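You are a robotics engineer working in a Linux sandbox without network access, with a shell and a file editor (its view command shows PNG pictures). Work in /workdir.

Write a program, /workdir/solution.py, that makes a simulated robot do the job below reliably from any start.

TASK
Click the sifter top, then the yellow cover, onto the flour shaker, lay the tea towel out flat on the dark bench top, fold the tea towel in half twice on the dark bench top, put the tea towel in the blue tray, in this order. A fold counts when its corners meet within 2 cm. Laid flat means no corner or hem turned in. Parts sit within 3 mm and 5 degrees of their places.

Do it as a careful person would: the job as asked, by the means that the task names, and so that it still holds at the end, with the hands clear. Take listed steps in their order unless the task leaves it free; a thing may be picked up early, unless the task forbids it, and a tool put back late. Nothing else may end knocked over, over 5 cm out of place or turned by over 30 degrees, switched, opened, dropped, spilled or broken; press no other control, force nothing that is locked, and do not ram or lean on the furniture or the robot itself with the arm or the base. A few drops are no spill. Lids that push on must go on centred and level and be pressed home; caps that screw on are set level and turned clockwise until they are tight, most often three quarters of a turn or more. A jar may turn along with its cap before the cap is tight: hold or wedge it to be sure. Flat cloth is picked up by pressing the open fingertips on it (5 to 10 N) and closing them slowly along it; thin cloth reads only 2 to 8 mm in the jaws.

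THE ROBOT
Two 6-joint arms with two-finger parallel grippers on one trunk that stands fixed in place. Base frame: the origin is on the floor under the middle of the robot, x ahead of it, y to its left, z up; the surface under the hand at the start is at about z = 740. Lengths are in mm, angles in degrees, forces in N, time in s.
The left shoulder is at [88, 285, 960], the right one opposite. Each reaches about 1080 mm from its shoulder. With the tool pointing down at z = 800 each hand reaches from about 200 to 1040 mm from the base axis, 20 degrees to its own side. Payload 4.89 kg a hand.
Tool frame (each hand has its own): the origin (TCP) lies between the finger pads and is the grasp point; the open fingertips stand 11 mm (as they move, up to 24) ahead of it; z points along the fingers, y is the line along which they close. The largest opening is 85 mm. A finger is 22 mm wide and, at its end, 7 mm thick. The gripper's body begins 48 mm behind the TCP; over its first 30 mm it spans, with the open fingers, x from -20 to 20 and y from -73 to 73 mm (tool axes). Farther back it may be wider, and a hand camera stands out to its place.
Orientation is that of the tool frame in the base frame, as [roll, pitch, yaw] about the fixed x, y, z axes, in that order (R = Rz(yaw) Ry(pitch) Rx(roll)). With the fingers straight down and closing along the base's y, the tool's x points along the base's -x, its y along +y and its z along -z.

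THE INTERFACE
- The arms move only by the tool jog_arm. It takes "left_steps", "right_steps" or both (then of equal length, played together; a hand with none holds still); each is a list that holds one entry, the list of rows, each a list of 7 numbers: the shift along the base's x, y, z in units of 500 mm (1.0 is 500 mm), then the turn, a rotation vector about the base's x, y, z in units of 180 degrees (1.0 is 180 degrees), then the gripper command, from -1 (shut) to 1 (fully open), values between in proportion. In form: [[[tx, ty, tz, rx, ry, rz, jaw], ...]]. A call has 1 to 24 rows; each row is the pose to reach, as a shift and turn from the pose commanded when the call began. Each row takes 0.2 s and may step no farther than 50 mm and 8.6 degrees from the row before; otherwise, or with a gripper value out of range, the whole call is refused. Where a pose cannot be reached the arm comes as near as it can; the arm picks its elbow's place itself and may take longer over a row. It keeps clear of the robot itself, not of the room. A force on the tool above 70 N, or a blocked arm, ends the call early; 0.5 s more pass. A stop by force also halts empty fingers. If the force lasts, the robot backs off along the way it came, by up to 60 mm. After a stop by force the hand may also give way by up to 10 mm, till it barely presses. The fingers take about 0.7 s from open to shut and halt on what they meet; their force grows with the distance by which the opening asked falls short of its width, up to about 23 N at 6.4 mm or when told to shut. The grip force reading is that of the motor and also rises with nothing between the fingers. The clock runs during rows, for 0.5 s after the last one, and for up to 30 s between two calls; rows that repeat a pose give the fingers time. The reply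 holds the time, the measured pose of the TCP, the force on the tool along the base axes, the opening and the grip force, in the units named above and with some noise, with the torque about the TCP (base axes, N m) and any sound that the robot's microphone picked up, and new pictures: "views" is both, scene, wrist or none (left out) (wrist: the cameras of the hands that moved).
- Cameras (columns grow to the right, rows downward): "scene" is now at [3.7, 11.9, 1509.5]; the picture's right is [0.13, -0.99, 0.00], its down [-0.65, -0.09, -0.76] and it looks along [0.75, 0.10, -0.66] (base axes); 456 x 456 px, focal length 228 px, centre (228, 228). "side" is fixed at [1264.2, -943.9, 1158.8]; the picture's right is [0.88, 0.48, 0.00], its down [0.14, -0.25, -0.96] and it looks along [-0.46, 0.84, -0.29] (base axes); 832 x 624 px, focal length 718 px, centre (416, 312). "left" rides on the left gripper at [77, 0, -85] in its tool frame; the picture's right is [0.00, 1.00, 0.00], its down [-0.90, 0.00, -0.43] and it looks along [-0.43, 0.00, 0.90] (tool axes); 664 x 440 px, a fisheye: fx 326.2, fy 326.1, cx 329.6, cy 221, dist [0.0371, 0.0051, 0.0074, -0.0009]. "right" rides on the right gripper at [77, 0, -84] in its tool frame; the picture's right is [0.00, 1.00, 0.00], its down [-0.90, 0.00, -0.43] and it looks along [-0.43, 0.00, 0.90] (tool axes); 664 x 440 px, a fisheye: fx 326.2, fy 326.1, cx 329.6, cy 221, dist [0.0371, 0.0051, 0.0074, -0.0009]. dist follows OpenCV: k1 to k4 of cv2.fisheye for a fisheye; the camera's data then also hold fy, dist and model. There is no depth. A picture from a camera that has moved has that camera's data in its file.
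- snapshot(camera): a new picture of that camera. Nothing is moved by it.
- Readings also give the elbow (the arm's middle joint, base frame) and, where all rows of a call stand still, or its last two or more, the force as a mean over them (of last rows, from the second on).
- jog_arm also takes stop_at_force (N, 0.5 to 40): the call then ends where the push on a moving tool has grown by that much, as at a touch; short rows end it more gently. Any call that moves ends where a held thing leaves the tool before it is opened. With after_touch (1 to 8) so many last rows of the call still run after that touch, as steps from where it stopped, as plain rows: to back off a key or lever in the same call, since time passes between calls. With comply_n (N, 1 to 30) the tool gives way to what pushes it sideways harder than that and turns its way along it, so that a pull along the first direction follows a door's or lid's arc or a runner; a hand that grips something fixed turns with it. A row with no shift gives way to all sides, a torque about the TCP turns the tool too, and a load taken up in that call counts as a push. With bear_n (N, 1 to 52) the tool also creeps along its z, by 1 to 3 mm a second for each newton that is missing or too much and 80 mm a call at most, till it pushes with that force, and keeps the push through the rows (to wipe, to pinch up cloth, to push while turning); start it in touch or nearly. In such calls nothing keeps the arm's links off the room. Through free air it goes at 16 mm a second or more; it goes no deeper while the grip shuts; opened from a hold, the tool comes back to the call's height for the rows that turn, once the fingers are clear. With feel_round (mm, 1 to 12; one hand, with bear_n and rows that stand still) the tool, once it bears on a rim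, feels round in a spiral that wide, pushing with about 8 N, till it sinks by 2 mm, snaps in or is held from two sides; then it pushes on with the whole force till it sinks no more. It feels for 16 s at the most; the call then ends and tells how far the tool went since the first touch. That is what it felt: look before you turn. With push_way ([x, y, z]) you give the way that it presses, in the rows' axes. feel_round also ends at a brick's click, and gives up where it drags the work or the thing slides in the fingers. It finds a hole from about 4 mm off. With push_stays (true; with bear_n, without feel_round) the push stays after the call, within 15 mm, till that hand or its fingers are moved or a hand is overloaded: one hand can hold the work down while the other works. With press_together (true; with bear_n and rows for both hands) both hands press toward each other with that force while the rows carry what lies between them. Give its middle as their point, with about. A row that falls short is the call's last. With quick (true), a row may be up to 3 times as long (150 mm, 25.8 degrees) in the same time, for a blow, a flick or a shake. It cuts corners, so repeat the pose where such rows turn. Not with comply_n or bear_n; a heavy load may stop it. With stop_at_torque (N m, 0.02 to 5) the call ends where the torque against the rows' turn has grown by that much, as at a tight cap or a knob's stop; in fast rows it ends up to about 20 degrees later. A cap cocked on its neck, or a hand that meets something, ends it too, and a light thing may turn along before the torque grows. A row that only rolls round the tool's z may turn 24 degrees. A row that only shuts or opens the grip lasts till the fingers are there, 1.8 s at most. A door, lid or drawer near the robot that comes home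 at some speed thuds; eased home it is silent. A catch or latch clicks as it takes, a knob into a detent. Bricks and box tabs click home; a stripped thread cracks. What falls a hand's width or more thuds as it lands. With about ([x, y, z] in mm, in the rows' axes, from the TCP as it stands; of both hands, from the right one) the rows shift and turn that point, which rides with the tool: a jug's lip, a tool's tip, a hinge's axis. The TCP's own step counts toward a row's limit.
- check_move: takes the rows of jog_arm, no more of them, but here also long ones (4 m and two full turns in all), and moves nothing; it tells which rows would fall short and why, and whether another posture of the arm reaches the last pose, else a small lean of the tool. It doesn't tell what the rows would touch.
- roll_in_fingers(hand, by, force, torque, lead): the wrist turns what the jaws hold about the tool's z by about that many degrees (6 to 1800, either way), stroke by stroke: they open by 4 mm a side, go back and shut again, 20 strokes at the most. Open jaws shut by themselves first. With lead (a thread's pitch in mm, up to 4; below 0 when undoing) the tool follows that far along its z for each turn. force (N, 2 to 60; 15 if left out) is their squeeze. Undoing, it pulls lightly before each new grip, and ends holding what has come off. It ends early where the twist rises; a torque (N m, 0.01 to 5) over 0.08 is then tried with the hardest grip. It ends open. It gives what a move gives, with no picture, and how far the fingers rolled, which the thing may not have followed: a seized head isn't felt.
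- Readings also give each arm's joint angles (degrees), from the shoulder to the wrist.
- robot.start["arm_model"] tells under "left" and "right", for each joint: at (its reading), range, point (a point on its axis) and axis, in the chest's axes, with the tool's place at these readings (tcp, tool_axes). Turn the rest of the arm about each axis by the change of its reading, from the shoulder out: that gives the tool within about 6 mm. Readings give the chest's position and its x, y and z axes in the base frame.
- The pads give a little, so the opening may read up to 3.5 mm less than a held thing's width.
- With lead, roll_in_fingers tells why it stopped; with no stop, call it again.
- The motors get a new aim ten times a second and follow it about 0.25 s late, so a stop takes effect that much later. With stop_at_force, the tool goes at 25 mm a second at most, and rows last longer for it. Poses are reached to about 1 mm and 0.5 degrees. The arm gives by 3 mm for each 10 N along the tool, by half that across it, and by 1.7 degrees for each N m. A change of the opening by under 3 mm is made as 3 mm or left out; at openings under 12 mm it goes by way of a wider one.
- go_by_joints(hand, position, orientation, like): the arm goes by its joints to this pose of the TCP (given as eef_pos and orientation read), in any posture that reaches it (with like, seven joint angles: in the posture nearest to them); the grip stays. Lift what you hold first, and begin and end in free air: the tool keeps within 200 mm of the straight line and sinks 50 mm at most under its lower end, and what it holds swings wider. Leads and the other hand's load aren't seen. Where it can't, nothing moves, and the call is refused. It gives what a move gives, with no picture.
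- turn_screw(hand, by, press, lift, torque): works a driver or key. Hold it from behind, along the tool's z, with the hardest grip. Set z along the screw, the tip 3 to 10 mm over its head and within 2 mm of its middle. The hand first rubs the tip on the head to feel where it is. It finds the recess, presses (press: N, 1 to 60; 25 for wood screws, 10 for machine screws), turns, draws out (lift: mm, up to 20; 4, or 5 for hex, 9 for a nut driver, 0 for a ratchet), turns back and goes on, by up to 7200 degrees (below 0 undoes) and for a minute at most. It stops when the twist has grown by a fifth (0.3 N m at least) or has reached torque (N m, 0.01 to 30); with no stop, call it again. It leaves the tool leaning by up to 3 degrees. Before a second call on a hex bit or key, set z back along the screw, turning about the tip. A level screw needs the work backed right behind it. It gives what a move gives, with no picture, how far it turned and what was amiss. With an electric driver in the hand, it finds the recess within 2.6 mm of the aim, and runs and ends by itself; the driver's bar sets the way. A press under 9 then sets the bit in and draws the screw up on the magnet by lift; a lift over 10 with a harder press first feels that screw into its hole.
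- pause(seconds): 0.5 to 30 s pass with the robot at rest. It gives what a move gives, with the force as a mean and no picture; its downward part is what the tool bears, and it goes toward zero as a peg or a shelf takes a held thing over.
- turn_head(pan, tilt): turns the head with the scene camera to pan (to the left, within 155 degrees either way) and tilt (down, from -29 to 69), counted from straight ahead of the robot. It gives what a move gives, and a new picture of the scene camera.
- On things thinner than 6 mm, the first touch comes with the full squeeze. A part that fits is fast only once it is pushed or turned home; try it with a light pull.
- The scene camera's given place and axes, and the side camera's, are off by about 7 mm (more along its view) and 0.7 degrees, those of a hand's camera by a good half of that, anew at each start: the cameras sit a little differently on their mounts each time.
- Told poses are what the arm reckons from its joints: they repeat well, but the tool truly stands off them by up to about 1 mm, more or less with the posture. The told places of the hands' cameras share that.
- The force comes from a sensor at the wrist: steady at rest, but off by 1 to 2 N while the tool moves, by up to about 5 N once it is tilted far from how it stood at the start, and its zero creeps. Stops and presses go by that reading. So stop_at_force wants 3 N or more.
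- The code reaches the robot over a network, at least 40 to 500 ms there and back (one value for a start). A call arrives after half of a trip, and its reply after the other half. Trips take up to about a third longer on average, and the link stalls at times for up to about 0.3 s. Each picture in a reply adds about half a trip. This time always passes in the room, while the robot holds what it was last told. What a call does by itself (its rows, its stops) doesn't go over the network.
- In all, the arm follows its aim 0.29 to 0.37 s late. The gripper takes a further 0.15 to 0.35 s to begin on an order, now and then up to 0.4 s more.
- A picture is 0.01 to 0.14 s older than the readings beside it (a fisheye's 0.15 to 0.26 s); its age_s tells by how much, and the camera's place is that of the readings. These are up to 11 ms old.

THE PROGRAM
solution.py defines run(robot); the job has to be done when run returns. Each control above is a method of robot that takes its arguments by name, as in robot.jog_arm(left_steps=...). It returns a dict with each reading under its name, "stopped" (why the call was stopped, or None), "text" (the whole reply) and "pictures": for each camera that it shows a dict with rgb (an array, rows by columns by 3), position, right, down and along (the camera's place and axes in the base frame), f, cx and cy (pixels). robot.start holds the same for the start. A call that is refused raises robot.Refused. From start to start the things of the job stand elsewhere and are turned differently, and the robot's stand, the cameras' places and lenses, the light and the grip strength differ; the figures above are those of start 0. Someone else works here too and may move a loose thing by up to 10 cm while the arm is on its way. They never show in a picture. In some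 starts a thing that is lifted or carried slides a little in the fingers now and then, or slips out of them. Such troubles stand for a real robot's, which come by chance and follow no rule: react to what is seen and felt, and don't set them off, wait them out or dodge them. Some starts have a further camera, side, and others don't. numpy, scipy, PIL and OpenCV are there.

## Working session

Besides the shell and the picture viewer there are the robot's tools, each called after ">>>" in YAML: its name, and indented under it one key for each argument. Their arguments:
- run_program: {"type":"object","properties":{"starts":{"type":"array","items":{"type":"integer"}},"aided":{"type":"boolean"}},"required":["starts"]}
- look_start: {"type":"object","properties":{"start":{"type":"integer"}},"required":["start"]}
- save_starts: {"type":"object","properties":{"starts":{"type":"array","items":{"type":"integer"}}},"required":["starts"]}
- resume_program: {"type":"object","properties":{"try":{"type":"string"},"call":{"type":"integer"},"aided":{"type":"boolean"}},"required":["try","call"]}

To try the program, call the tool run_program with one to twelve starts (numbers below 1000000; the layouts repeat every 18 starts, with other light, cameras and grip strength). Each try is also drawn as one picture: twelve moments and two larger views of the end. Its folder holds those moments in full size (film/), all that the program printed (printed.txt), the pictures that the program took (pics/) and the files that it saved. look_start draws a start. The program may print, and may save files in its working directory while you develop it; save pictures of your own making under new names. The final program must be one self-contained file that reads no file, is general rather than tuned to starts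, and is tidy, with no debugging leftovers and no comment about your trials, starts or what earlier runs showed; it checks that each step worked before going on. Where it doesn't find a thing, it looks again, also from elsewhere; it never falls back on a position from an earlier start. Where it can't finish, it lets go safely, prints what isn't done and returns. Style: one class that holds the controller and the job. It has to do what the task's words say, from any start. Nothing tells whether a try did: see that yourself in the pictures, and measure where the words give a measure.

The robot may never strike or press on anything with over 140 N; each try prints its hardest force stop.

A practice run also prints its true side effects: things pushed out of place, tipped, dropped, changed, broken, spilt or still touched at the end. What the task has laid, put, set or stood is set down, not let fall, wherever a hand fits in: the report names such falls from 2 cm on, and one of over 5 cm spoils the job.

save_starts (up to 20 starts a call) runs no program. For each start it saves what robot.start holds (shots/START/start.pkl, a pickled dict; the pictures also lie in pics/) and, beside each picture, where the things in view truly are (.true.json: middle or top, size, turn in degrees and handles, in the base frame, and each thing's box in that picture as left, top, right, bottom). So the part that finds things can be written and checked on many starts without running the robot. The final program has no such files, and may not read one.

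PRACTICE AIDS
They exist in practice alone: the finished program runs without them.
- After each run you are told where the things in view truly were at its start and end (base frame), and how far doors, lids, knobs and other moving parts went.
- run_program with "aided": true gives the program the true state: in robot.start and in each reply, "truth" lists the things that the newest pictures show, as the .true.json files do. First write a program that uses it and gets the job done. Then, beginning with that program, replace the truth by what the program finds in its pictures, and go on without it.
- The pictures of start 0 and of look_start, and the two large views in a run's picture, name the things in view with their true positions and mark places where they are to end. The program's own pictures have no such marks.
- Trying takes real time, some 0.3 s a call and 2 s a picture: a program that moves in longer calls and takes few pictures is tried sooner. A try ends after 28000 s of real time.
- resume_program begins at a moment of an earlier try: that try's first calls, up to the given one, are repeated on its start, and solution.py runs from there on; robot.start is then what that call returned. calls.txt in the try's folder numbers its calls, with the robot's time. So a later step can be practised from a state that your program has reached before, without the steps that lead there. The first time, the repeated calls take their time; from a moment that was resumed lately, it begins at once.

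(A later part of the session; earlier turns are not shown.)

View /workdir/tmp/a.png

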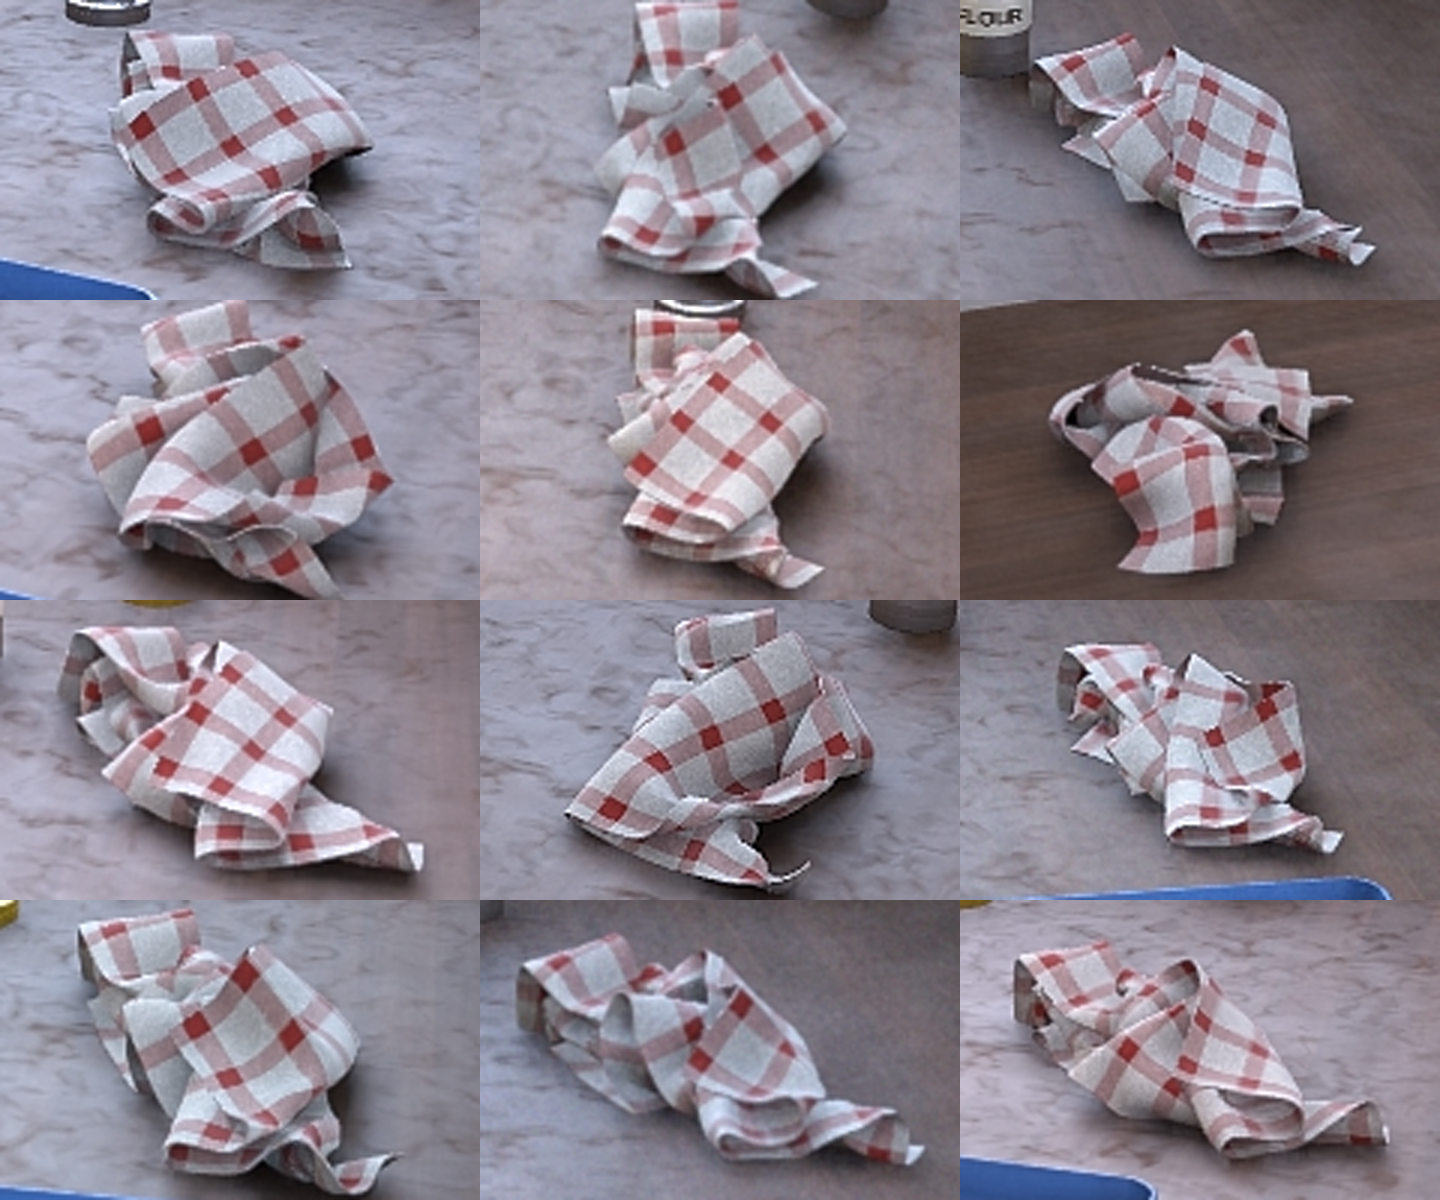

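```bash
mkdir -p /workdir/dev && cd /workdir/dev && cat > base.py <<'EOF'
import numpy as np, cv2, pickle, json, time
from scipy.spatial.transform import Rotation as Rot, Slerp
np.set_printoptions(precision=1, suppress=True, linewidth=200)
HANDS = ("left", "right")

def down(yaw=0.0, lean=0.0, lean_dir=None):
    """fingers down; yaw = heading (camera sits behind); lean tips the fingers toward lean_dir."""
    R = Rot.from_euler("xyz", [180, 0, 180 + yaw], degrees=True)
    if lean:
        a = np.radians(yaw if lean_dir is None else lean_dir)
        R = Rot.from_rotvec(np.radians(lean) * np.array([np.sin(a), -np.cos(a), 0])) * R
    return R

class Base:
    def __init__(s, robot):
        s.robot = robot
        s.r = robot.start
        s.pics = dict(s.r.get("pictures", {}))
        s.cmd = {h: s.pose(h) for h in HANDS}
        s.jaw = {h: (s.r[h + "_gripper_width"] if s.r[h + "_grasp_force"] < 10 else 0.0) for h in HANDS}
        for h in HANDS:
            if s.jaw[h] > 83: s.jaw[h] = 85.0
        s.truth = {}
        s.n = 0
        s.note(s.r)
    def note(s, r):
        if "left_eef_pos" in r: s.r = r
        s.pics.update(r.get("pictures") or {})
        t = r.get("truth")
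        if t:
            things = t["things"] if isinstance(t, dict) and "things" in t else t
            if isinstance(things, dict):
                for v in things.values():
                    for x in (v["things"] if isinstance(v, dict) else v): s.truth[x["name"]] = x
            else:
                for x in things: s.truth[x["name"]] = x
        return r
    def pose(s, h):
        return np.array(s.r[h + "_eef_pos"], float), Rot.from_euler("xyz", s.r[h + "_orientation"], degrees=True)
    def force(s, h): return np.array(s.r[h + "_wrist_force"], float)
    def width(s, h): return s.r[h + "_gripper_width"]
    def rows(s, plan, **kw):
        """plan: hand -> list of (p, R, jaw)."""
        n = max(len(v) for v in plan.values())
        plan = {h: v + [v[-1]] * (n - len(v)) for h, v in plan.items()}
        views = kw.pop("views", None)
        for i in range(0, n, 24):
            args = dict(kw)
            for h, v in plan.items():
                p0, R0 = s.cmd[h]
                args[h + "_steps"] = [[[float(x) for x in [*((p - p0) / 500), *((R * R0.inv()).as_rotvec() / np.pi), np.clip(j / 42.5 - 1, -1, 1)]] for p, R, j in v[i:i + 24]]]
            if views and i + 24 >= n: args["views"] = views
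            r = s.note(s.robot.jog_arm(**args))
            for h, v in plan.items():
                p, R, j = v[i:i + 24][-1]
                s.jaw[h] = j
                pm, Rm = s.pose(h)
                if r["stopped"] or "bear_n" in kw or np.linalg.norm(pm - p) > 6 or (Rm * R.inv()).magnitude() > 0.05:
                    if not r["stopped"] and "bear_n" not in kw: print("  short", h, pm - p, np.degrees((Rm * R.inv()).magnitude()))
                    s.cmd[h] = (pm, Rm)
                else: s.cmd[h] = (p, R)
            if r["stopped"]:
                break
        return r
    def move(s, step=45.0, turn=8.0, hold=0, **kw):
        """left=/right= : waypoint (p,R,jaw) or list of them; None keeps."""
        ways = {h: kw.pop(h) for h in HANDS if h in kw}
        ways = {h: (w if isinstance(w, list) else [w]) for h, w in ways.items()}
        m = max(len(w) for w in ways.values())
        cur = {h: (*s.cmd[h], s.jaw[h]) for h in ways}
        plan = {h: [] for h in ways}
        for k in range(m):
            nxt = {}
            for h, w in ways.items():
                t = list(w[min(k, len(w) - 1)]) + [None, None]
                nxt[h] = (cur[h][0] if t[0] is None else np.array(t[0], float), cur[h][1] if t[1] is None else t[1], cur[h][2] if t[2] is None else t[2])
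            n = max(max(np.linalg.norm(nxt[h][0] - cur[h][0]) / step, np.degrees((nxt[h][1] * cur[h][1].inv()).magnitude()) / turn) for h in ways)
            n = max(1, int(np.ceil(n)))
            for h in ways:
                (p0, R0, j0), (p1, R1, j1) = cur[h], nxt[h]
                w = (R1 * R0.inv()).as_rotvec()
                for i in range(1, n + 1):
                    plan[h].append((p0 + (p1 - p0) * i / n, Rot.from_rotvec(w * i / n) * R0, j1))
            cur = nxt
        for h in ways: plan[h] += [plan[h][-1]] * hold
        return s.rows(plan, **kw)
    def grip(s, h, w, n=1, **kw):
        p, R = s.cmd[h]; j0 = s.jaw[h]
        return s.rows({h: [(p, R, j0 + (w - j0) * (i + 1) / n) for i in range(n)]}, **kw)
    def snap(s, cam, tag=None):
        r = s.note(s.robot.snapshot(camera=cam))
        pic = r["pictures"][cam]
        if tag: s.save(pic, tag)
        return pic
    def save(s, pic, tag):
        pickle.dump(dict(pic=pic, truth=dict(s.truth), r={k: v for k, v in s.r.items() if k not in ("pictures", "truth")}), open(f"{tag}.pkl", "wb"))
        cv2.imwrite(f"{tag}.png", pic["rgb"][:, :, ::-1])
    def show(s, h, tag=""):
        p, R = s.pose(h)
        print(tag, "t=%.1f" % s.r["t"], h, p, "F", s.force(h), "w", s.width(h), "g", s.r[h + "_grasp_force"], "stop:", s.r["stopped"], s.r.get("sound", ""))
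EOF
cat > mk.sh <<'EOF'
#!/bin/bash
cd /workdir/dev; cat "$@" > /workdir/solution.py; python3 -m py_compile /workdir/solution.py && echo ok
EOF
chmod +x mk.sh
cat > e1.py <<'EOF'
def run(robot):
    import os
    print(os.getcwd(), os.listdir("."))
    s = Base(robot)
    print(type(robot.start["truth"]), str(robot.start["truth"])[:300])
    T = dict(s.truth)
    for name in ("sifter top", "shaker cover", "flour shaker"):
        c = np.array(T[name]["centre"]); top = T[name]["foot_top_z"][1]
        s.move(left=[([c[0], c[1], 900], down(0), 85), ([c[0], c[1], top + 45], down(0), 85)], hold=1)
        s.show("left", name)
        s.snap("left", name.replace(" ", "_"))
        s.move(left=([c[0], c[1], 900],))
    s.move(left=([820, 130, 900], down(0)), hold=1)
    s.snap("left", "towel")
    c = np.array(s.truth["tea towel"]["own_corners"][3])
    print(s.truth["tea towel"])
    s.move(left=([c[0] + 15, c[1] + 30, 800], down(-20), 60))
    r = s.move(left=([c[0] + 15, c[1] + 30, 740],), stop_at_force=6, step=10)
    print(r["text"])
    s.grip("left", 0, 4)
    s.show("left")
    s.move(left=[([c[0], c[1] + 30, 900],), ([720, 130, 1200],)], hold=3)
    s.show("left")
    s.snap("scene", "hang_scene"); s.snap("side", "hang_side"); s.snap("left", "hang_left")
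    print(s.truth["tea towel"])
EOF
./mk.sh base.py e1.py
```

```text
ok
```

>>> run_program:
  starts: [0]
  aided: true

```text
start 0: the program ran to its end; ended at 24 s after 18 calls; force stops 0; side effects: tea towel is still touched; picture: runs/002_start0/film.png
truly, at the start (base frame, mm): flour shaker middle [653.0, 537.0, 784.0], turned -114.0 degrees; sifter top middle [682.0, 343.0, 751.0], turned 150.0 degrees; shaker cover middle [765.0, 599.0, 747.0], turned 11.0 degrees; tea towel middle [860.0, 106.0, 760.0], its own corners [[804.0, 229.0, 741.0], [800.0, 120.0, 741.0], [970.0, 1.0, 741.0], [823.0, 46.0, 773.0]], 20% lying open; dark bench top top [885.0, 100.0, 740.0], turned -90.0 degrees; linen tray top [780.0, -245.0, 744.0], turned -90.0 degrees; blue tray middle [780.0, -245.0, 755.0], turned -90.0 degrees
truly, at the end (base frame, mm): flour shaker middle [653.0, 537.0, 784.0], turned -114.0 degrees; sifter top middle [682.0, 343.0, 751.0], turned 150.0 degrees; shaker cover middle [765.0, 599.0, 747.0], turned 11.0 degrees; tea towel middle [739.0, 133.0, 1133.0], its own corners [[745.0, 172.0, 971.0], [647.0, 117.0, 1078.0], [762.0, 109.0, 1040.0], [714.0, 131.0, 1175.0]], 10% lying open; dark bench top top [885.0, 100.0, 740.0], turned -90.0 degrees; linen tray top [780.0, -245.0, 744.0], turned -90.0 degrees; blue tray middle [780.0, -245.0, 755.0], turned -90.0 degrees
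py', 'printed.txt', 'pics']
<class 'list'> [{'name': 'flour shaker', 'centre': [653.0, 537.0, 784.0], 'size': [55.0, 55.0, 88.0], 'yaw': -114.0, 'tilt': 0, 'foot_top_z': [740.0, 828.0]}, {'name': 'sifter top', 'centre': [682.0, 343.0, 751.0], 'size': [60.0, 60.0, 22.0], 'yaw': 150.0, 'tilt': 0, 'foot_top_z': [740.0, 762.0]}, {'name': 'shaker
sifter top t=2.5 left [682.1 343.1 806.8] F [ 0.1  0.  -0.2] w 85.1 g 0.1 stop: None 
shaker cover t=6.5 left [770.3 599.9 843.1] F [0.4 0.1 0.1] w 85.1 g 0.1 stop: stopped in row 10 (left hand): the arm was blocked (forearm on something outside); the commanded pose is now the measured one 
flour shaker t=9.4 left [652.3 538.6 871.3] F [0.1 0.  0.1] w 85.1 g 0.1 stop: None 
{'name': 'tea towel', 'centre': [860.0, 106.0, 760.0], 'corners': [[867.0, -11.0, 741.0], [970.0, 1.0, 741.0], [796.0, 233.0, 754.0], [765.0, 182.0, 756.0]], 'top_z': 799.0, 'own_corners': [[804.0, 229.0, 741.0], [800.0, 120.0, 741.0], [970.0, 1.0, 741.0], [823.0, 46.0, 773.0]], 'lies_open': 0.2}
t: 17.3
left_eef_pos: [838.0, 77.7, 764.8]
left_orientation: [179.7, -0.3, 160.5]
left_wrist_force: [-0.4, -0.3, 3.1]
left_ft_torque: [0.15, 0.0, 0.02]
left_gripper_width: 60.5
left_grasp_force: 0.8
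left_joint angles: [14.8, 62.7, 0.0, 49.5, 111.9, 90.3, -4.8]
left_elbow: [422.9, 316.9, 1155.0]
right_eef_pos: [556.6, -65.9, 1045.8]
right_orientation: [180.0, 0.1, 179.9]
right_wrist_force: [-0.3, 0.6, -0.3]
right_ft_torque: [-0.09, -0.05, 0.0]
right_gripper_width: 85.1
right_grasp_force: 0.1
right_joint angles: [22.8, 15.2, 0.0, 86.9, 102.2, 90.0, 22.9]
right_elbow: [159.9, -369.9, 1369.8]
left joints allow a turn about the tool's z of: [170.0, -180.0]
chest position: [-0.1, 0.1, 960.2]
chest axes: [[1.0, 0.0, 0.0], [0.0, 1.0, 0.0], [0.0, 0.0, 1.0]]
head pan, tilt: [7.6, 41.0]
hardest press of base, trunk or arm so far: 37 N
stops so far: 1
stopped in row 5 (left hand): the force on the tool changed by as much as was asked; the commanded pose now lies on the row's line, as far along as the tool got
 t=20.1 left [838.7  77.8 769.9] F [-0.2  0.6 11. ] w 6.9 g 17.3 stop: None 
 t=23.7 left [ 719.6  130.9 1198.9] F [ 0.1 -0.8 -0.7] w 5.5 g 15.5 stop: None 
{'name': 'tea towel', 'centre': [739.0, 133.0, 1133.0], 'corners': [[789.0, 89.0, 1066.0], [813.0, 172.0, 1154.0], [641.0, 166.0, 1057.0], [647.0, 117.0, 1078.0]], 'top_z': 1217.0, 'own_corners': [[745.0, 177.0, 972.0], [647.0, 117.0, 1078.0], [762.0, 109.0, 1040.0], [714.0, 131.0, 1175.0]], 'lies_open': 0.1}
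```

View /workdir/runs/002_start0/film.png

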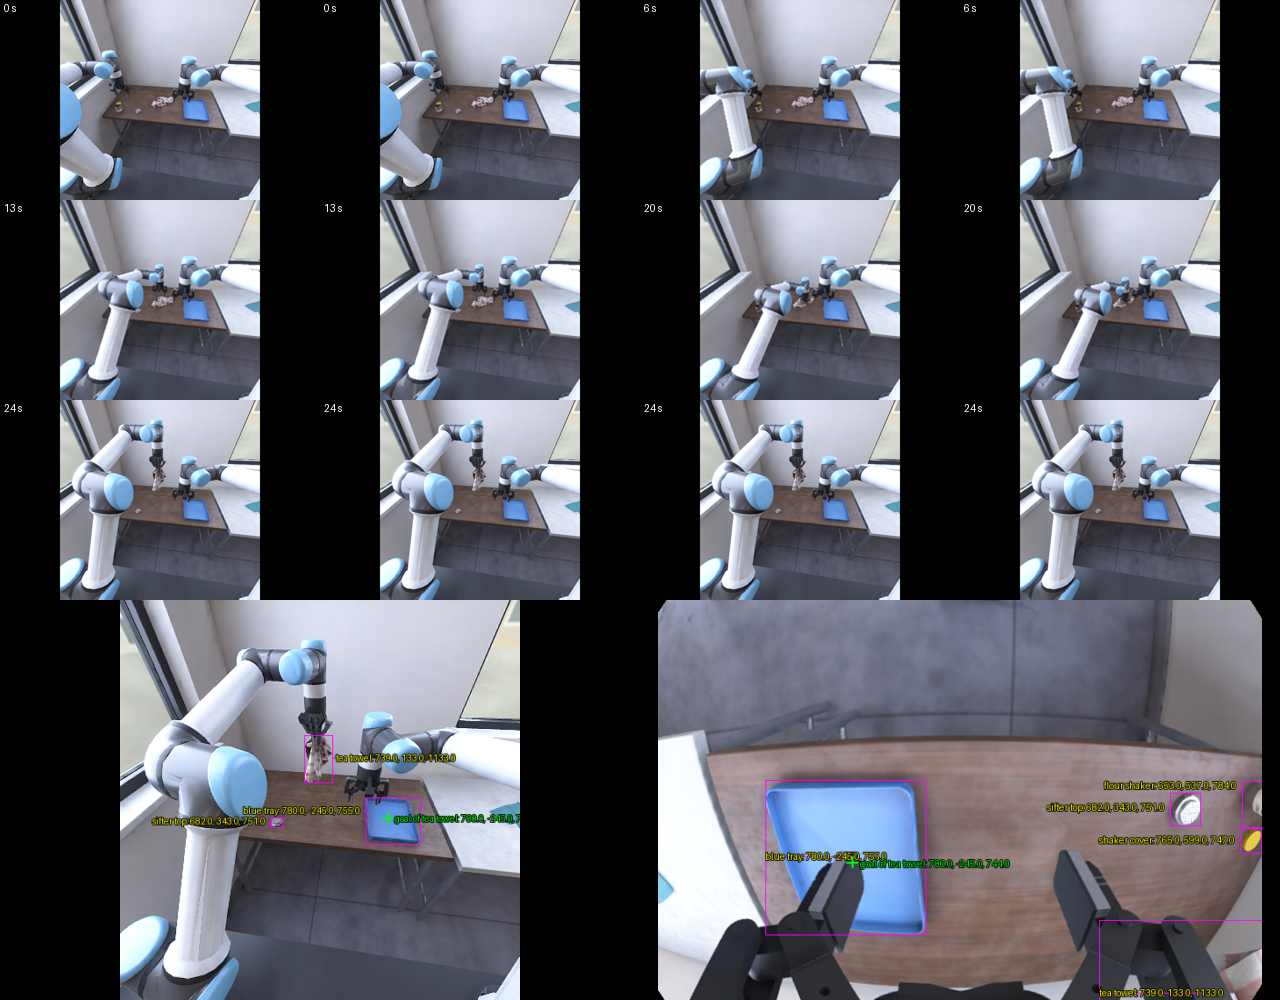

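```bash
cd /workdir; ls runs/002_start0 runs/002_start0/*/; cat runs/002_start0/calls.txt | cut -c1-200; head -c 600 runs/002_start0/printed.txt
```

```text
runs/002_start0:
calls.txt
film
film.png
flour_shaker.pkl
flour_shaker.png
hang_left.pkl
hang_left.png
hang_scene.pkl
hang_scene.png
hang_side.pkl
hang_side.png
pics
printed.txt
shaker_cover.pkl
shaker_cover.png
sifter_top.pkl
sifter_top.png
solution.py
towel.pkl
towel.png

runs/002_start0/film/:
00_0s.png
01_0s.png
02_6s.png
03_6s.png
04_13s.png
05_13s.png
06_20s.png
07_20s.png
08_24s.png
09_24s.png
10_24s.png
11_24s.png

runs/002_start0/pics/:
000_left.json
000_left.png
000_right.json
000_right.png
000_scene.json
000_scene.png
000_side.json
000_side.png
002_left.json
002_left.png
006_left.json
006_left.png
009_left.json
009_left.png
013_left.json
013_left.png
019_scene.json
019_scene.png
020_side.json
020_side.png
021_left.json
021_left.png
1 2.5 s jog_arm
2 2.6 s snapshot
3 3.9 s jog_arm
4 6.5 s jog_arm
5 6.5 s snapshot
6 7.7 s jog_arm
7 9.4 s jog_arm
8 9.5 s snapshot
9 10.5 s jog_arm
10 13.3 s jog_arm
11 13.4 s snapshot
12 14.8 s jog_arm
13 17.3 s jog_arm
14 20.1 s jog_arm
15 23.7 s jog_arm
16 23.8 s snapshot
17 24.0 s snapshot
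18 24.2 s snapshot
/workdir/runs/002_start0 ['.link', 'solution.py', 'printed.txt', 'pics']
<class 'list'> [{'name': 'flour shaker', 'centre': [653.0, 537.0, 784.0], 'size': [55.0, 55.0, 88.0], 'yaw': -114.0, 'tilt': 0, 'foot_top_z': [740.0, 828.0]}, {'name': 'sifter top', 'centre': [682.0, 343.0, 751.0], 'size': [60.0, 60.0, 22.0], 'yaw': 150.0, 'tilt': 0, 'foot_top_z': [740.0, 762.0]}, {'name': 'shaker
sifter top t=2.5 left [682.1 343.1 806.8] F [ 0.1  0.  -0.2] w 85.1 g 0.1 stop: None 
shaker cover t=6.5 left [770.3 599.9 843.1] F [0.4 0.1 0.1] w 85.1 g 0.1 stop: stopped in row 10 (left hand): the arm was blo
```

```bash
cd /workdir; cat > dev/mont.py <<'EOF'
import sys,cv2,numpy as np
# mont.py out cols width files...
out,cols,w=sys.argv[1],int(sys.argv[2]),int(sys.argv[3]); fs=sys.argv[4:]
ims=[]
for f in fs:
    im=cv2.imread(f)
    if im is None: continue
    im=cv2.resize(im,(w,int(im.shape[0]*w/im.shape[1])),interpolation=cv2.INTER_AREA if w<im.shape[1] else cv2.INTER_CUBIC)
    cv2.putText(im,'/'.join(f.split('/')[-2:])[-40:].replace('.png',''),(3,14),0,0.45,(0,255,0),1); ims.append(im)
H=max(i.shape[0] for i in ims)
ims=[np.vstack([i,np.zeros((H-i.shape[0],w,3),np.uint8)]) for i in ims]
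while len(ims)%cols: ims.append(np.zeros_like(ims[0]))
cv2.imwrite(out,np.vstack([np.hstack(ims[i:i+cols]) for i in range(0,len(ims),cols)]))
EOF
R=runs/002_start0; python3 dev/mont.py tmp/a.png 2 800 $R/sifter_top.png $R/shaker_cover.png $R/flour_shaker.png $R/towel.png $R/hang_side.png $R/hang_left.png
```

```text
(no output)
```

View /workdir/tmp/a.png

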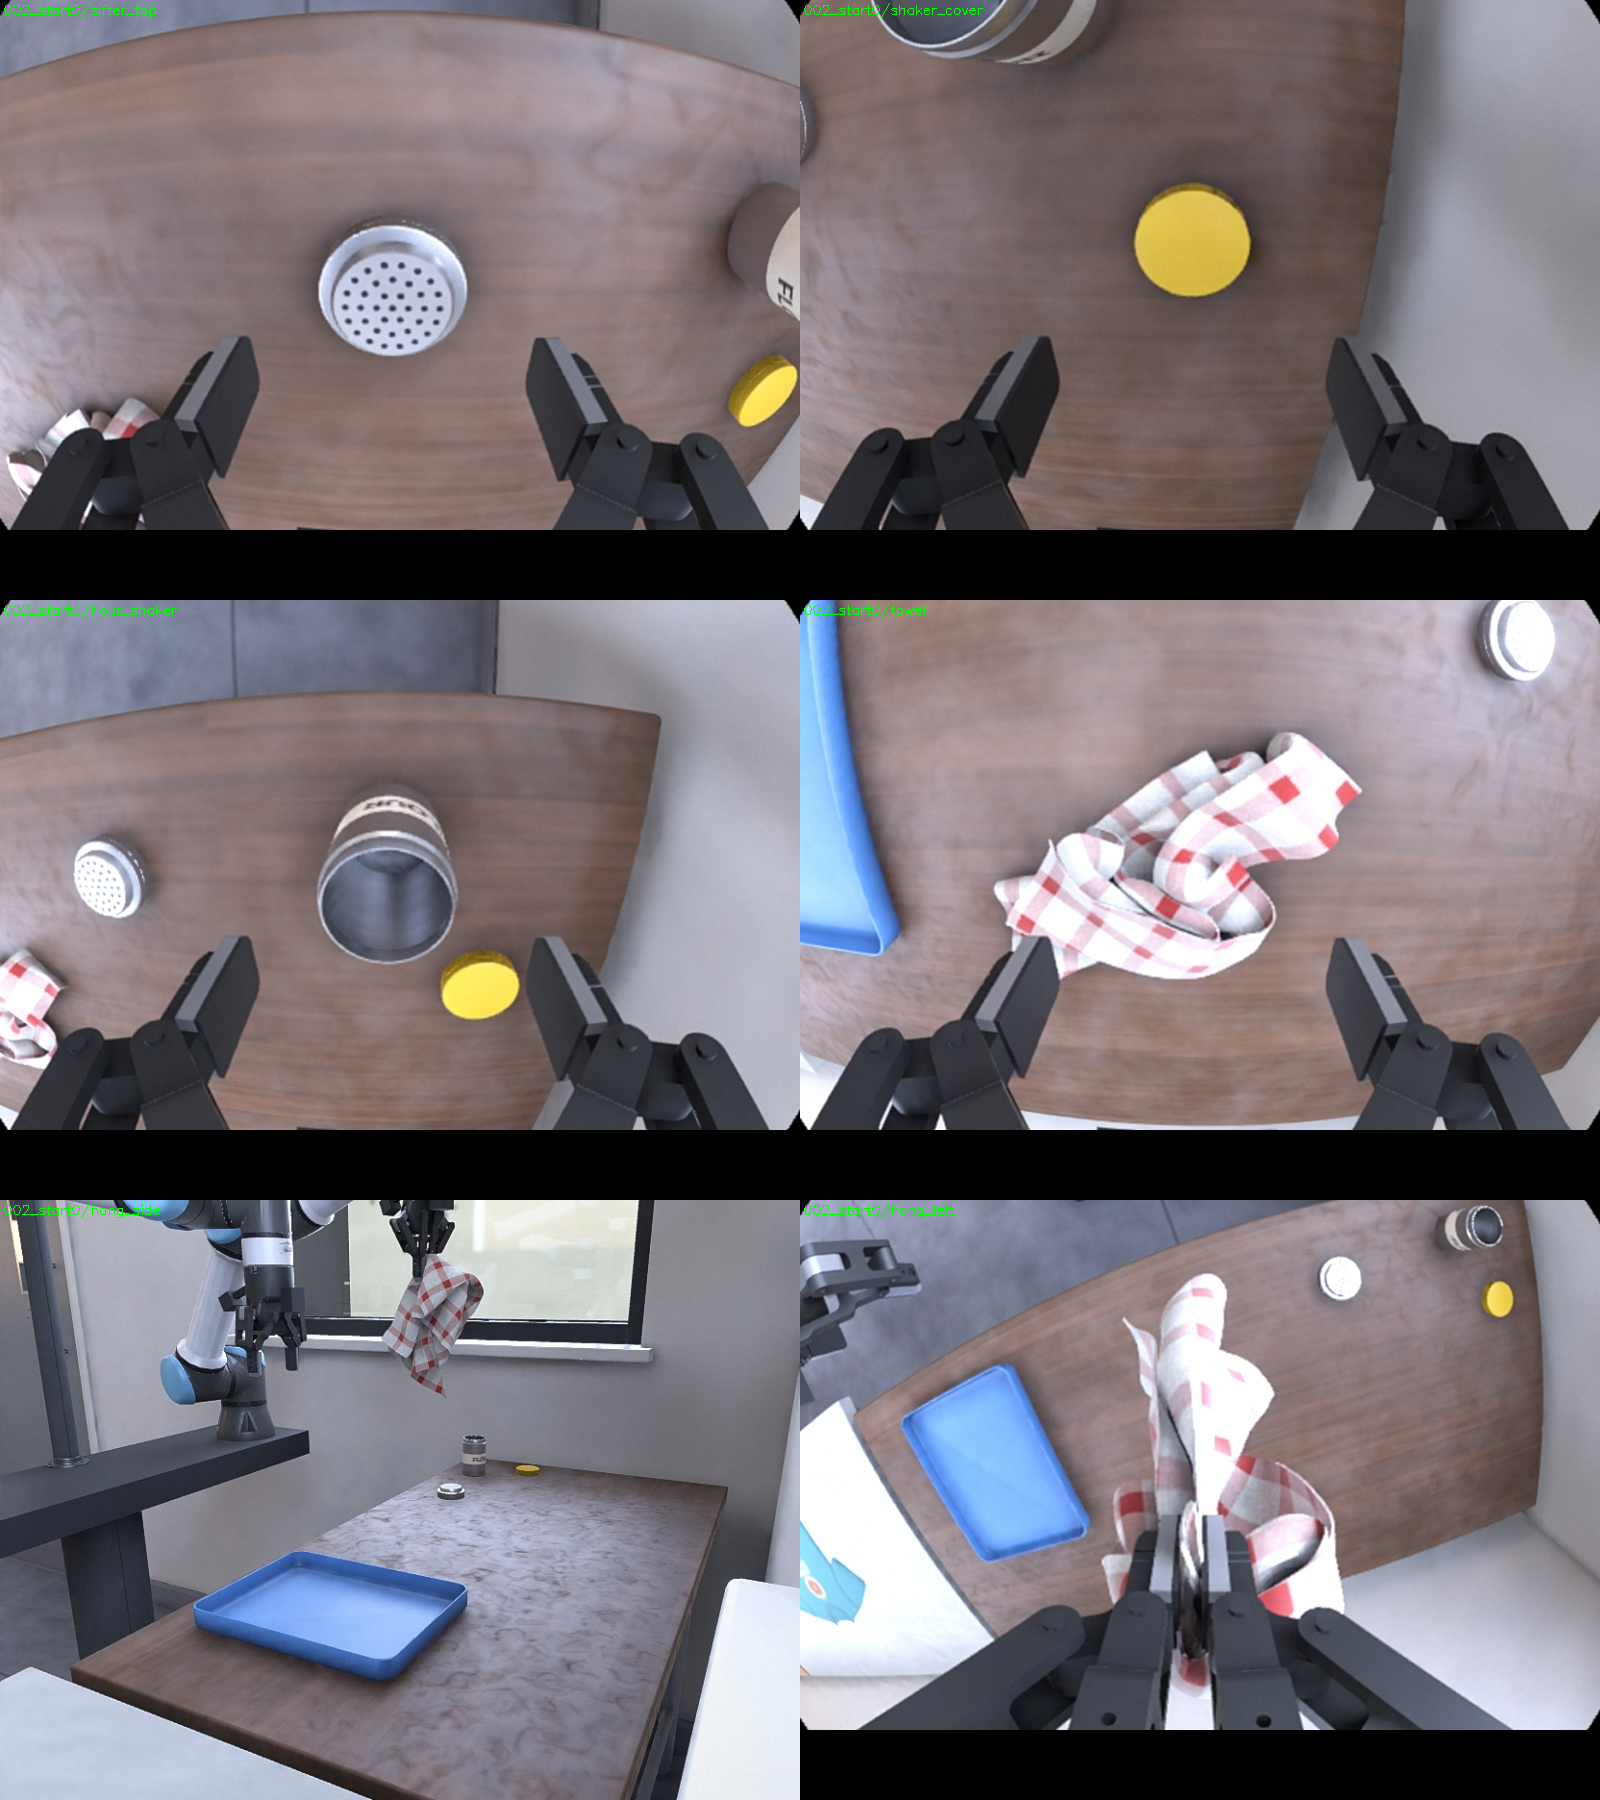

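```bash
cd /workdir/dev; cat > geo.py <<'EOF'
import numpy as np, cv2, pickle, json
from scipy.spatial.transform import Rotation as Rot
np.set_printoptions(precision=1, suppress=True, linewidth=200)
def rays(pic, uv):
    uv=np.asarray(uv,float).reshape(-1,2)
    x=(uv[:,0]-pic['cx'])/pic['f']; y=(uv[:,1]-pic['cy'])/pic.get('fy',pic['f'])
    if pic.get('model')=='fisheye':
        rd=np.maximum(np.hypot(x,y),1e-9); k=pic['dist']; th=rd.copy()
        for _ in range(8): th=rd/(1+k[0]*th**2+k[1]*th**4+k[2]*th**6+k[3]*th**8)
        d=np.stack([x/rd*np.sin(th),y/rd*np.sin(th),np.cos(th)],1)
    else:
        d=np.stack([x,y,np.ones_like(x)],1); d/=np.linalg.norm(d,axis=1)[:,None]
    return d@np.array([pic['right'],pic['down'],pic['along']])
def project(pic,P):
    P=np.asarray(P,float); sh=P.shape[:-1]
    c=(P.reshape(-1,3)-pic['position'])@np.array([pic['right'],pic['down'],pic['along']]).T
    if pic.get('model')=='fisheye':
        r=np.maximum(np.hypot(c[:,0],c[:,1]),1e-9); th=np.arctan2(r,c[:,2]); k=pic['dist']
        s=th*(1+k[0]*th**2+k[1]*th**4+k[2]*th**6+k[3]*th**8)/r
    else: s=1/np.maximum(c[:,2],1e-6)
    return np.stack([pic['cx']+pic['f']*c[:,0]*s,pic['cy']+pic.get('fy',pic['f'])*c[:,1]*s],1).reshape(*sh,2)
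def on_plane(pic,uv,z,axis=2):
    d=rays(pic,uv); return pic['position']+d*((z-pic['position'][axis])/d[:,axis])[:,None]
def tri(obs):
    A=np.zeros((3,3)); b=np.zeros(3)
    for pic,uv in obs:
        d=rays(pic,uv)[0]; M=np.eye(3)-np.outer(d,d); A+=M; b+=M@pic['position']
    return np.linalg.solve(A,b)
def ortho(pic,x0,x1,y0,y1,z=740,res=1.0):
    xs=np.arange(x1,x0,-res); ys=np.arange(y1,y0,-res)
    X,Y=np.meshgrid(xs,ys,indexing='ij'); uv=project(pic,np.stack([X,Y,np.full_like(X,z)],-1)).astype(np.float32)
    return cv2.remap(pic['rgb'],uv[...,0],uv[...,1],cv2.INTER_CUBIC)
def start(s): return pickle.load(open(f'/workdir/shots/{s}/start.pkl','rb'))
def truth(s):
    T={}
    for c in start(s)['pictures']:
        for t in json.load(open(f'/workdir/shots/{s}/pics/000_{c}.true.json'))['things']: T[t['name']]=t
    return T
def fk(m,q,chest=(0,0,960)):
    R=np.eye(3); t=np.zeros(3); pts=[]; axs=[]
    for i in range(7):
        p=R@m['point'][i]+t; a=R@np.array(m['axis'][i]); pts.append(p+chest); axs.append(a)
        Q=Rot.from_rotvec(a*np.radians(q[i]-m['at'][i])).as_matrix()
        R=Q@R; t=Q@(t-p)+p
    return np.array(pts),np.array(axs),R@m['tcp']+t+chest,R@np.array(m['tool_axes']).T
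def ik(m,p,R,q0):
    q=np.array(q0,float)
    for _ in range(100):
        pts,axs,t,Rt=fk(m,q)
        e=np.r_[p-t,300*Rot.from_matrix(R@Rt.T).as_rotvec()]
        if np.linalg.norm(e)<0.05: break
        J=np.vstack([np.cross(axs,t-pts).T,300*axs.T])
        dq=np.degrees(J.T@np.linalg.solve(J@J.T+25*np.eye(6),e)); q+=dq*min(1,15/np.abs(dq).max())
        q=np.clip(q,*np.array(m['range']).T)
    return q,np.linalg.norm(e)
EOF
python3 - <<'EOF'
from geo import *
from base import down
d=start(0); m=d['arm_model']['left']
for p in ([770.3,599.9,843.1],[652,538,871],[838,77.7,764.8]):
    q,e=ik(m,np.array(p),down(0).as_matrix(),m['at']); print(q,e); print(fk(m,q)[0])
for s in range(18):
    d=start(s); print(s,d['arm_model']['left']['point'][0],d['chest position'],d['pictures']['side']['position'],d['left_joint angles'])
EOF
cd ..; python3 - <<'EOF'
import cv2
im=cv2.imread('runs/002_start0/film/06_20s.png'); print(im.shape)
a=cv2.resize(im[:340,:230],None,fx=3,fy=3,interpolation=cv2.INTER_CUBIC)
im=cv2.imread('runs/002_start0/film/02_6s.png')
b=cv2.resize(im[:340,:230],None,fx=3,fy=3,interpolation=cv2.INTER_CUBIC)
import numpy as np
cv2.imwrite('tmp/a.png',np.hstack([a,b]))
EOF
```

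```text
[-24.7  41.2   0.   78.5 119.7  90.  -24.7] 0.00010372331411608533
[[  60.   420.   960. ]
 [ 117.8  294.7  960. ]
 [ 117.8  294.7  960. ]
 [ 317.3  530.9 1279.7]
 [ 626.4  673.3 1085.1]
 [ 679.5  558.  1085.1]
 [ 770.4  599.9  985.2]]
[-24.1  24.2   0.  102.5 126.7  90.  -24.1] 0.00015561784829218735
[[  60.   420.   960. ]
 [ 116.3  294.   960. ]
 [ 116.3  294.   960. ]
 [ 222.1  484.9 1347.5]
 [ 508.9  613.  1113. ]
 [ 560.7  497.1 1113. ]
 [ 652.1  538.  1013.1]]
[ 14.7  62.5   0.   49.9 112.4  90.   14.7] 0.00012448952186671023
[[  60.   420.   960. ]
 [  25.   286.5  960. ]
 [  25.   286.5  960. ]
 [ 422.9  317.8 1156.3]
 [ 773.5  225.8 1006.8]
 [ 741.3  103.1 1006.8]
 [ 838.1   77.7  906.9]]
0 [60.0, 420.0, 0.0] [-0.1, 0.1, 960.2] [1264.2 -943.9 1158.8] [-11.7, -1.3, 0.0, 102.9, 101.7, 90.0, -12.1]
1 [60.0, 420.0, 0.0] [-0.0, 0.0, 960.2] [1235.5 -883.1 1379.9] [-25.4, -5.0, 0.0, 99.8, 94.8, 90.0, -25.4]
2 [60.0, 420.0, 0.0] [-0.1, -0.3, 960.0] [ 611.4 -890.5 1280.7] [-26.2, -3.1, 0.0, 100.0, 96.8, 90.0, -26.2]
3 [60.0, 420.0, 0.0] [-0.1, -0.1, 960.1] [1215.  -937.4 1259.7] [-10.9, -1.1, 0.0, 102.1, 101.0, 90.0, -11.0]
4 [60.0, 420.0, 0.0] [-0.0, 0.1, 959.9] [ 921.9 -944.7 1360.9] [-66.3, -16.6, 0.0, 113.3, 96.9, 89.9, -66.2]
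5 [60.0, 420.0, 0.0] [-0.0, 0.1, 960.0] [-186.7  640.  1286.3] [-10.8, 1.6, 0.0, 97.4, 99.0, 90.0, -10.7]
6 [60.0, 420.0, 0.0] [-0.1, -0.2, 959.9] [ 966.5 -889.1 1308.3] [-16.8, -5.3, 0.0, 101.9, 96.5, 90.0, -16.8]
7 [60.0, 420.0, 0.0] [0.2, -0.2, 959.9] [1237.  -914.3 1306.8] [-9.7, -4.6, 0.0, 107.6, 102.9, 90.1, -9.5]
8 [60.0, 420.0, 0.0] [0.1, -0.0, 960.1] [  500.7 -1258.2  1385.5] [-71.0, -16.8, 0.0, 109.8, 93.2, 90.0, -71.0]
9 [60.0, 420.0, 0.0] [0.1, -0.1, 960.0] [ 935.4 -998.  1260.8] [-9.1, -5.7, 0.0, 103.2, 97.5, 90.0, -9.1]
10 [60.0, 420.0, 0.0] [0.0, -0.1, 960.0] [  650.8 -1018.7  1182.3] [-19.6, 9.7, 0.0, 86.5, 96.3, 90.0, -19.6]
11 [60.0, 420.0, 0.0] [0.1, -0.0, 960.0] [ 1150.7 -1265.2  1327.5] [-26.4, -2.9, 0.0, 103.6, 100.7, 90.2, -26.5]
12 [60.0, 420.0, 0.0] [0.1, -0.1, 960.0] [ 510.8 -935.7 1335.1] [-16.4, 10.8, 0.0, 90.2, 101.0, 90.0, -16.4]
13 [60.0, 420.0, 0.0] [0.0, 0.1, 960.0] [ 318.6 -884.8 1153.2] [-19.7, 7.2, 0.0, 86.0, 93.2, 90.0, -19.7]
14 [60.0, 420.0, 0.0] [0.2, 0.0, 960.0] [  424.7 -1248.2  1318.7] [-68.1, -10.4, 0.0, 115.1, 104.7, 90.0, -68.1]
15 [60.0, 420.0, 0.0] [-0.0, -0.2, 960.0] [1174.2 -808.  1367.1] [-30.7, -7.3, 0.0, 113.2, 105.9, 90.0, -30.7]
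16 [60.0, 420.0, 0.0] [-0.1, -0.2, 960.1] [  547.  -1271.6  1188.2] [-28.5, -14.5, 0.0, 108.7, 94.1, 90.0, -28.5]
17 [60.0, 420.0, 0.0] [-0.0, 0.0, 960.0] [ 704.3 -997.2 1290.4] [-17.7, 8.4, 0.0, 90.8, 99.1, 90.0, -17.7]
(400, 640, 3)
```

View /workdir/tmp/a.png

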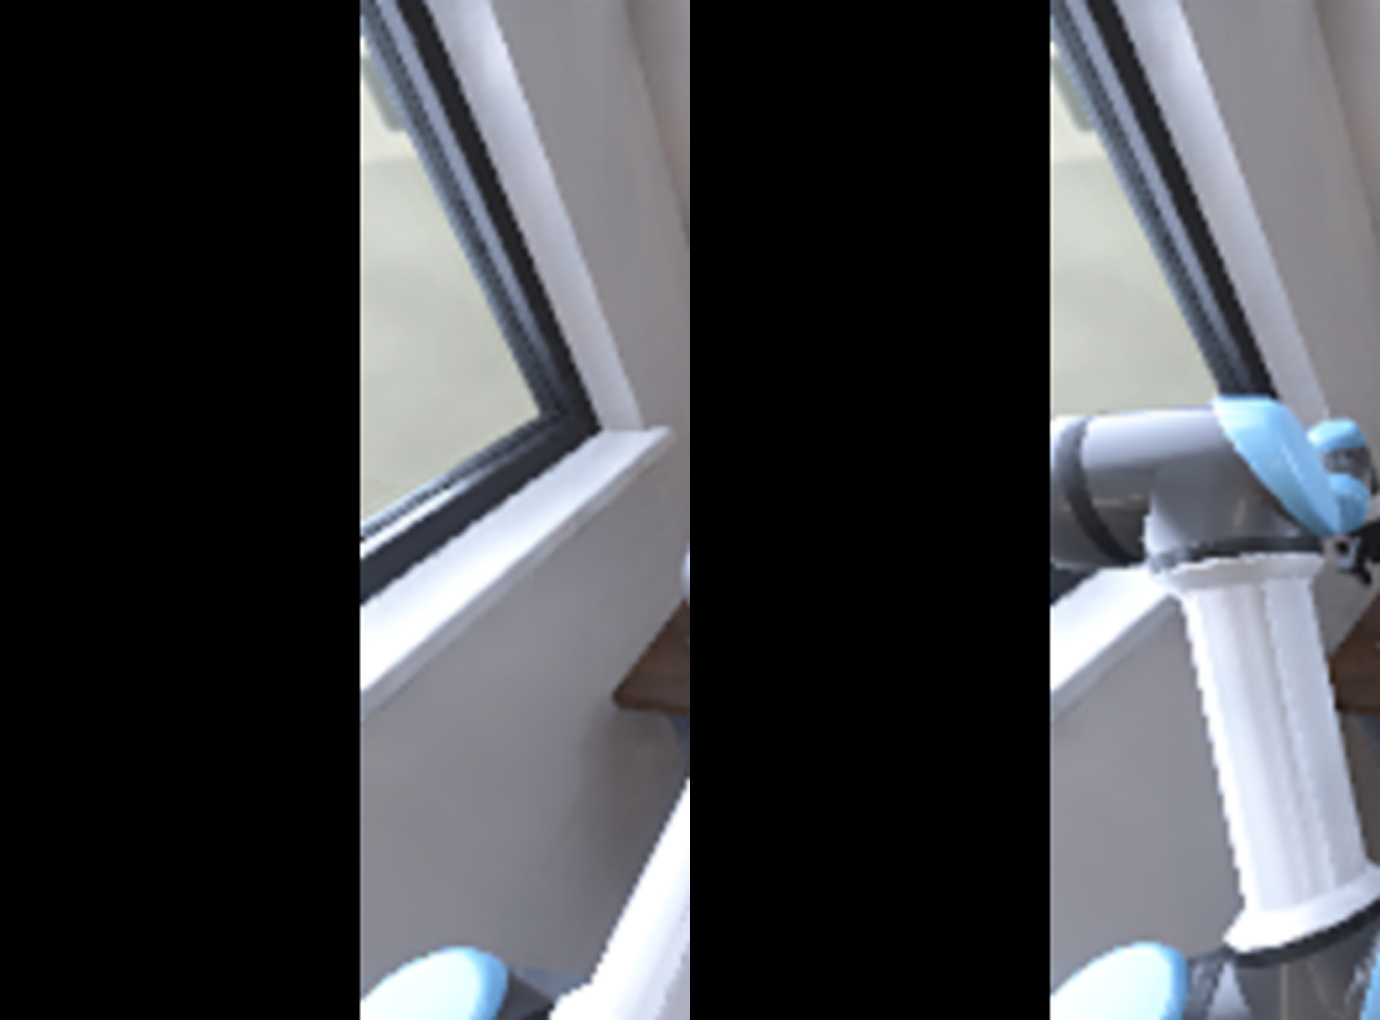

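```bash
cd /workdir/dev; python3 - <<'EOF'
from geo import *
d=start(0); sc=d['pictures']['scene']; sd=d['pictures']['side']
print(tri([(sc,(117.1,163.4)),(sd,(680,154))]))
print(on_plane(sc,[(117.1,163.4),(0,263),(106,163.4),(92,163)],1030))
print(on_plane(sd,[(680,154),(680,168),(305,139)],725,1))
# wall/floor line in left cam
l=d['pictures']['left']; print(on_plane(l,[(446,30),(441,120)],0), on_plane(l,[(544,162),(510,310)],740))
print(on_plane(l,[(435,30),(431,120)],0))
EOF
cd ..; python3 dev/mont.py tmp/a.png 3 600 shots/{5,4,1,14,8,2}/pics/000_side.png shots/{5,4,1,14,8,2}/pics/000_left.png
```

```text
[1001.4  704.4 1022.9]
[[ 946.6  668.6 1030. ]
 [ 325.6  680.9 1030. ]
 [ 939.7  721.  1030. ]
 [ 935.   789.5 1030. ]]
[[1005.6  725.  1038.8]
 [1008.6  725.  1009.1]
 [  -1.7  725.  1043.7]]
[[305.5 784.6   0. ]
 [627.8 784.8   0. ]] [[579.1 698.5 740. ]
 [856.8 714.3 740. ]]
[[309.6 744.8   0. ]
 [629.8 746.8   0. ]]
```

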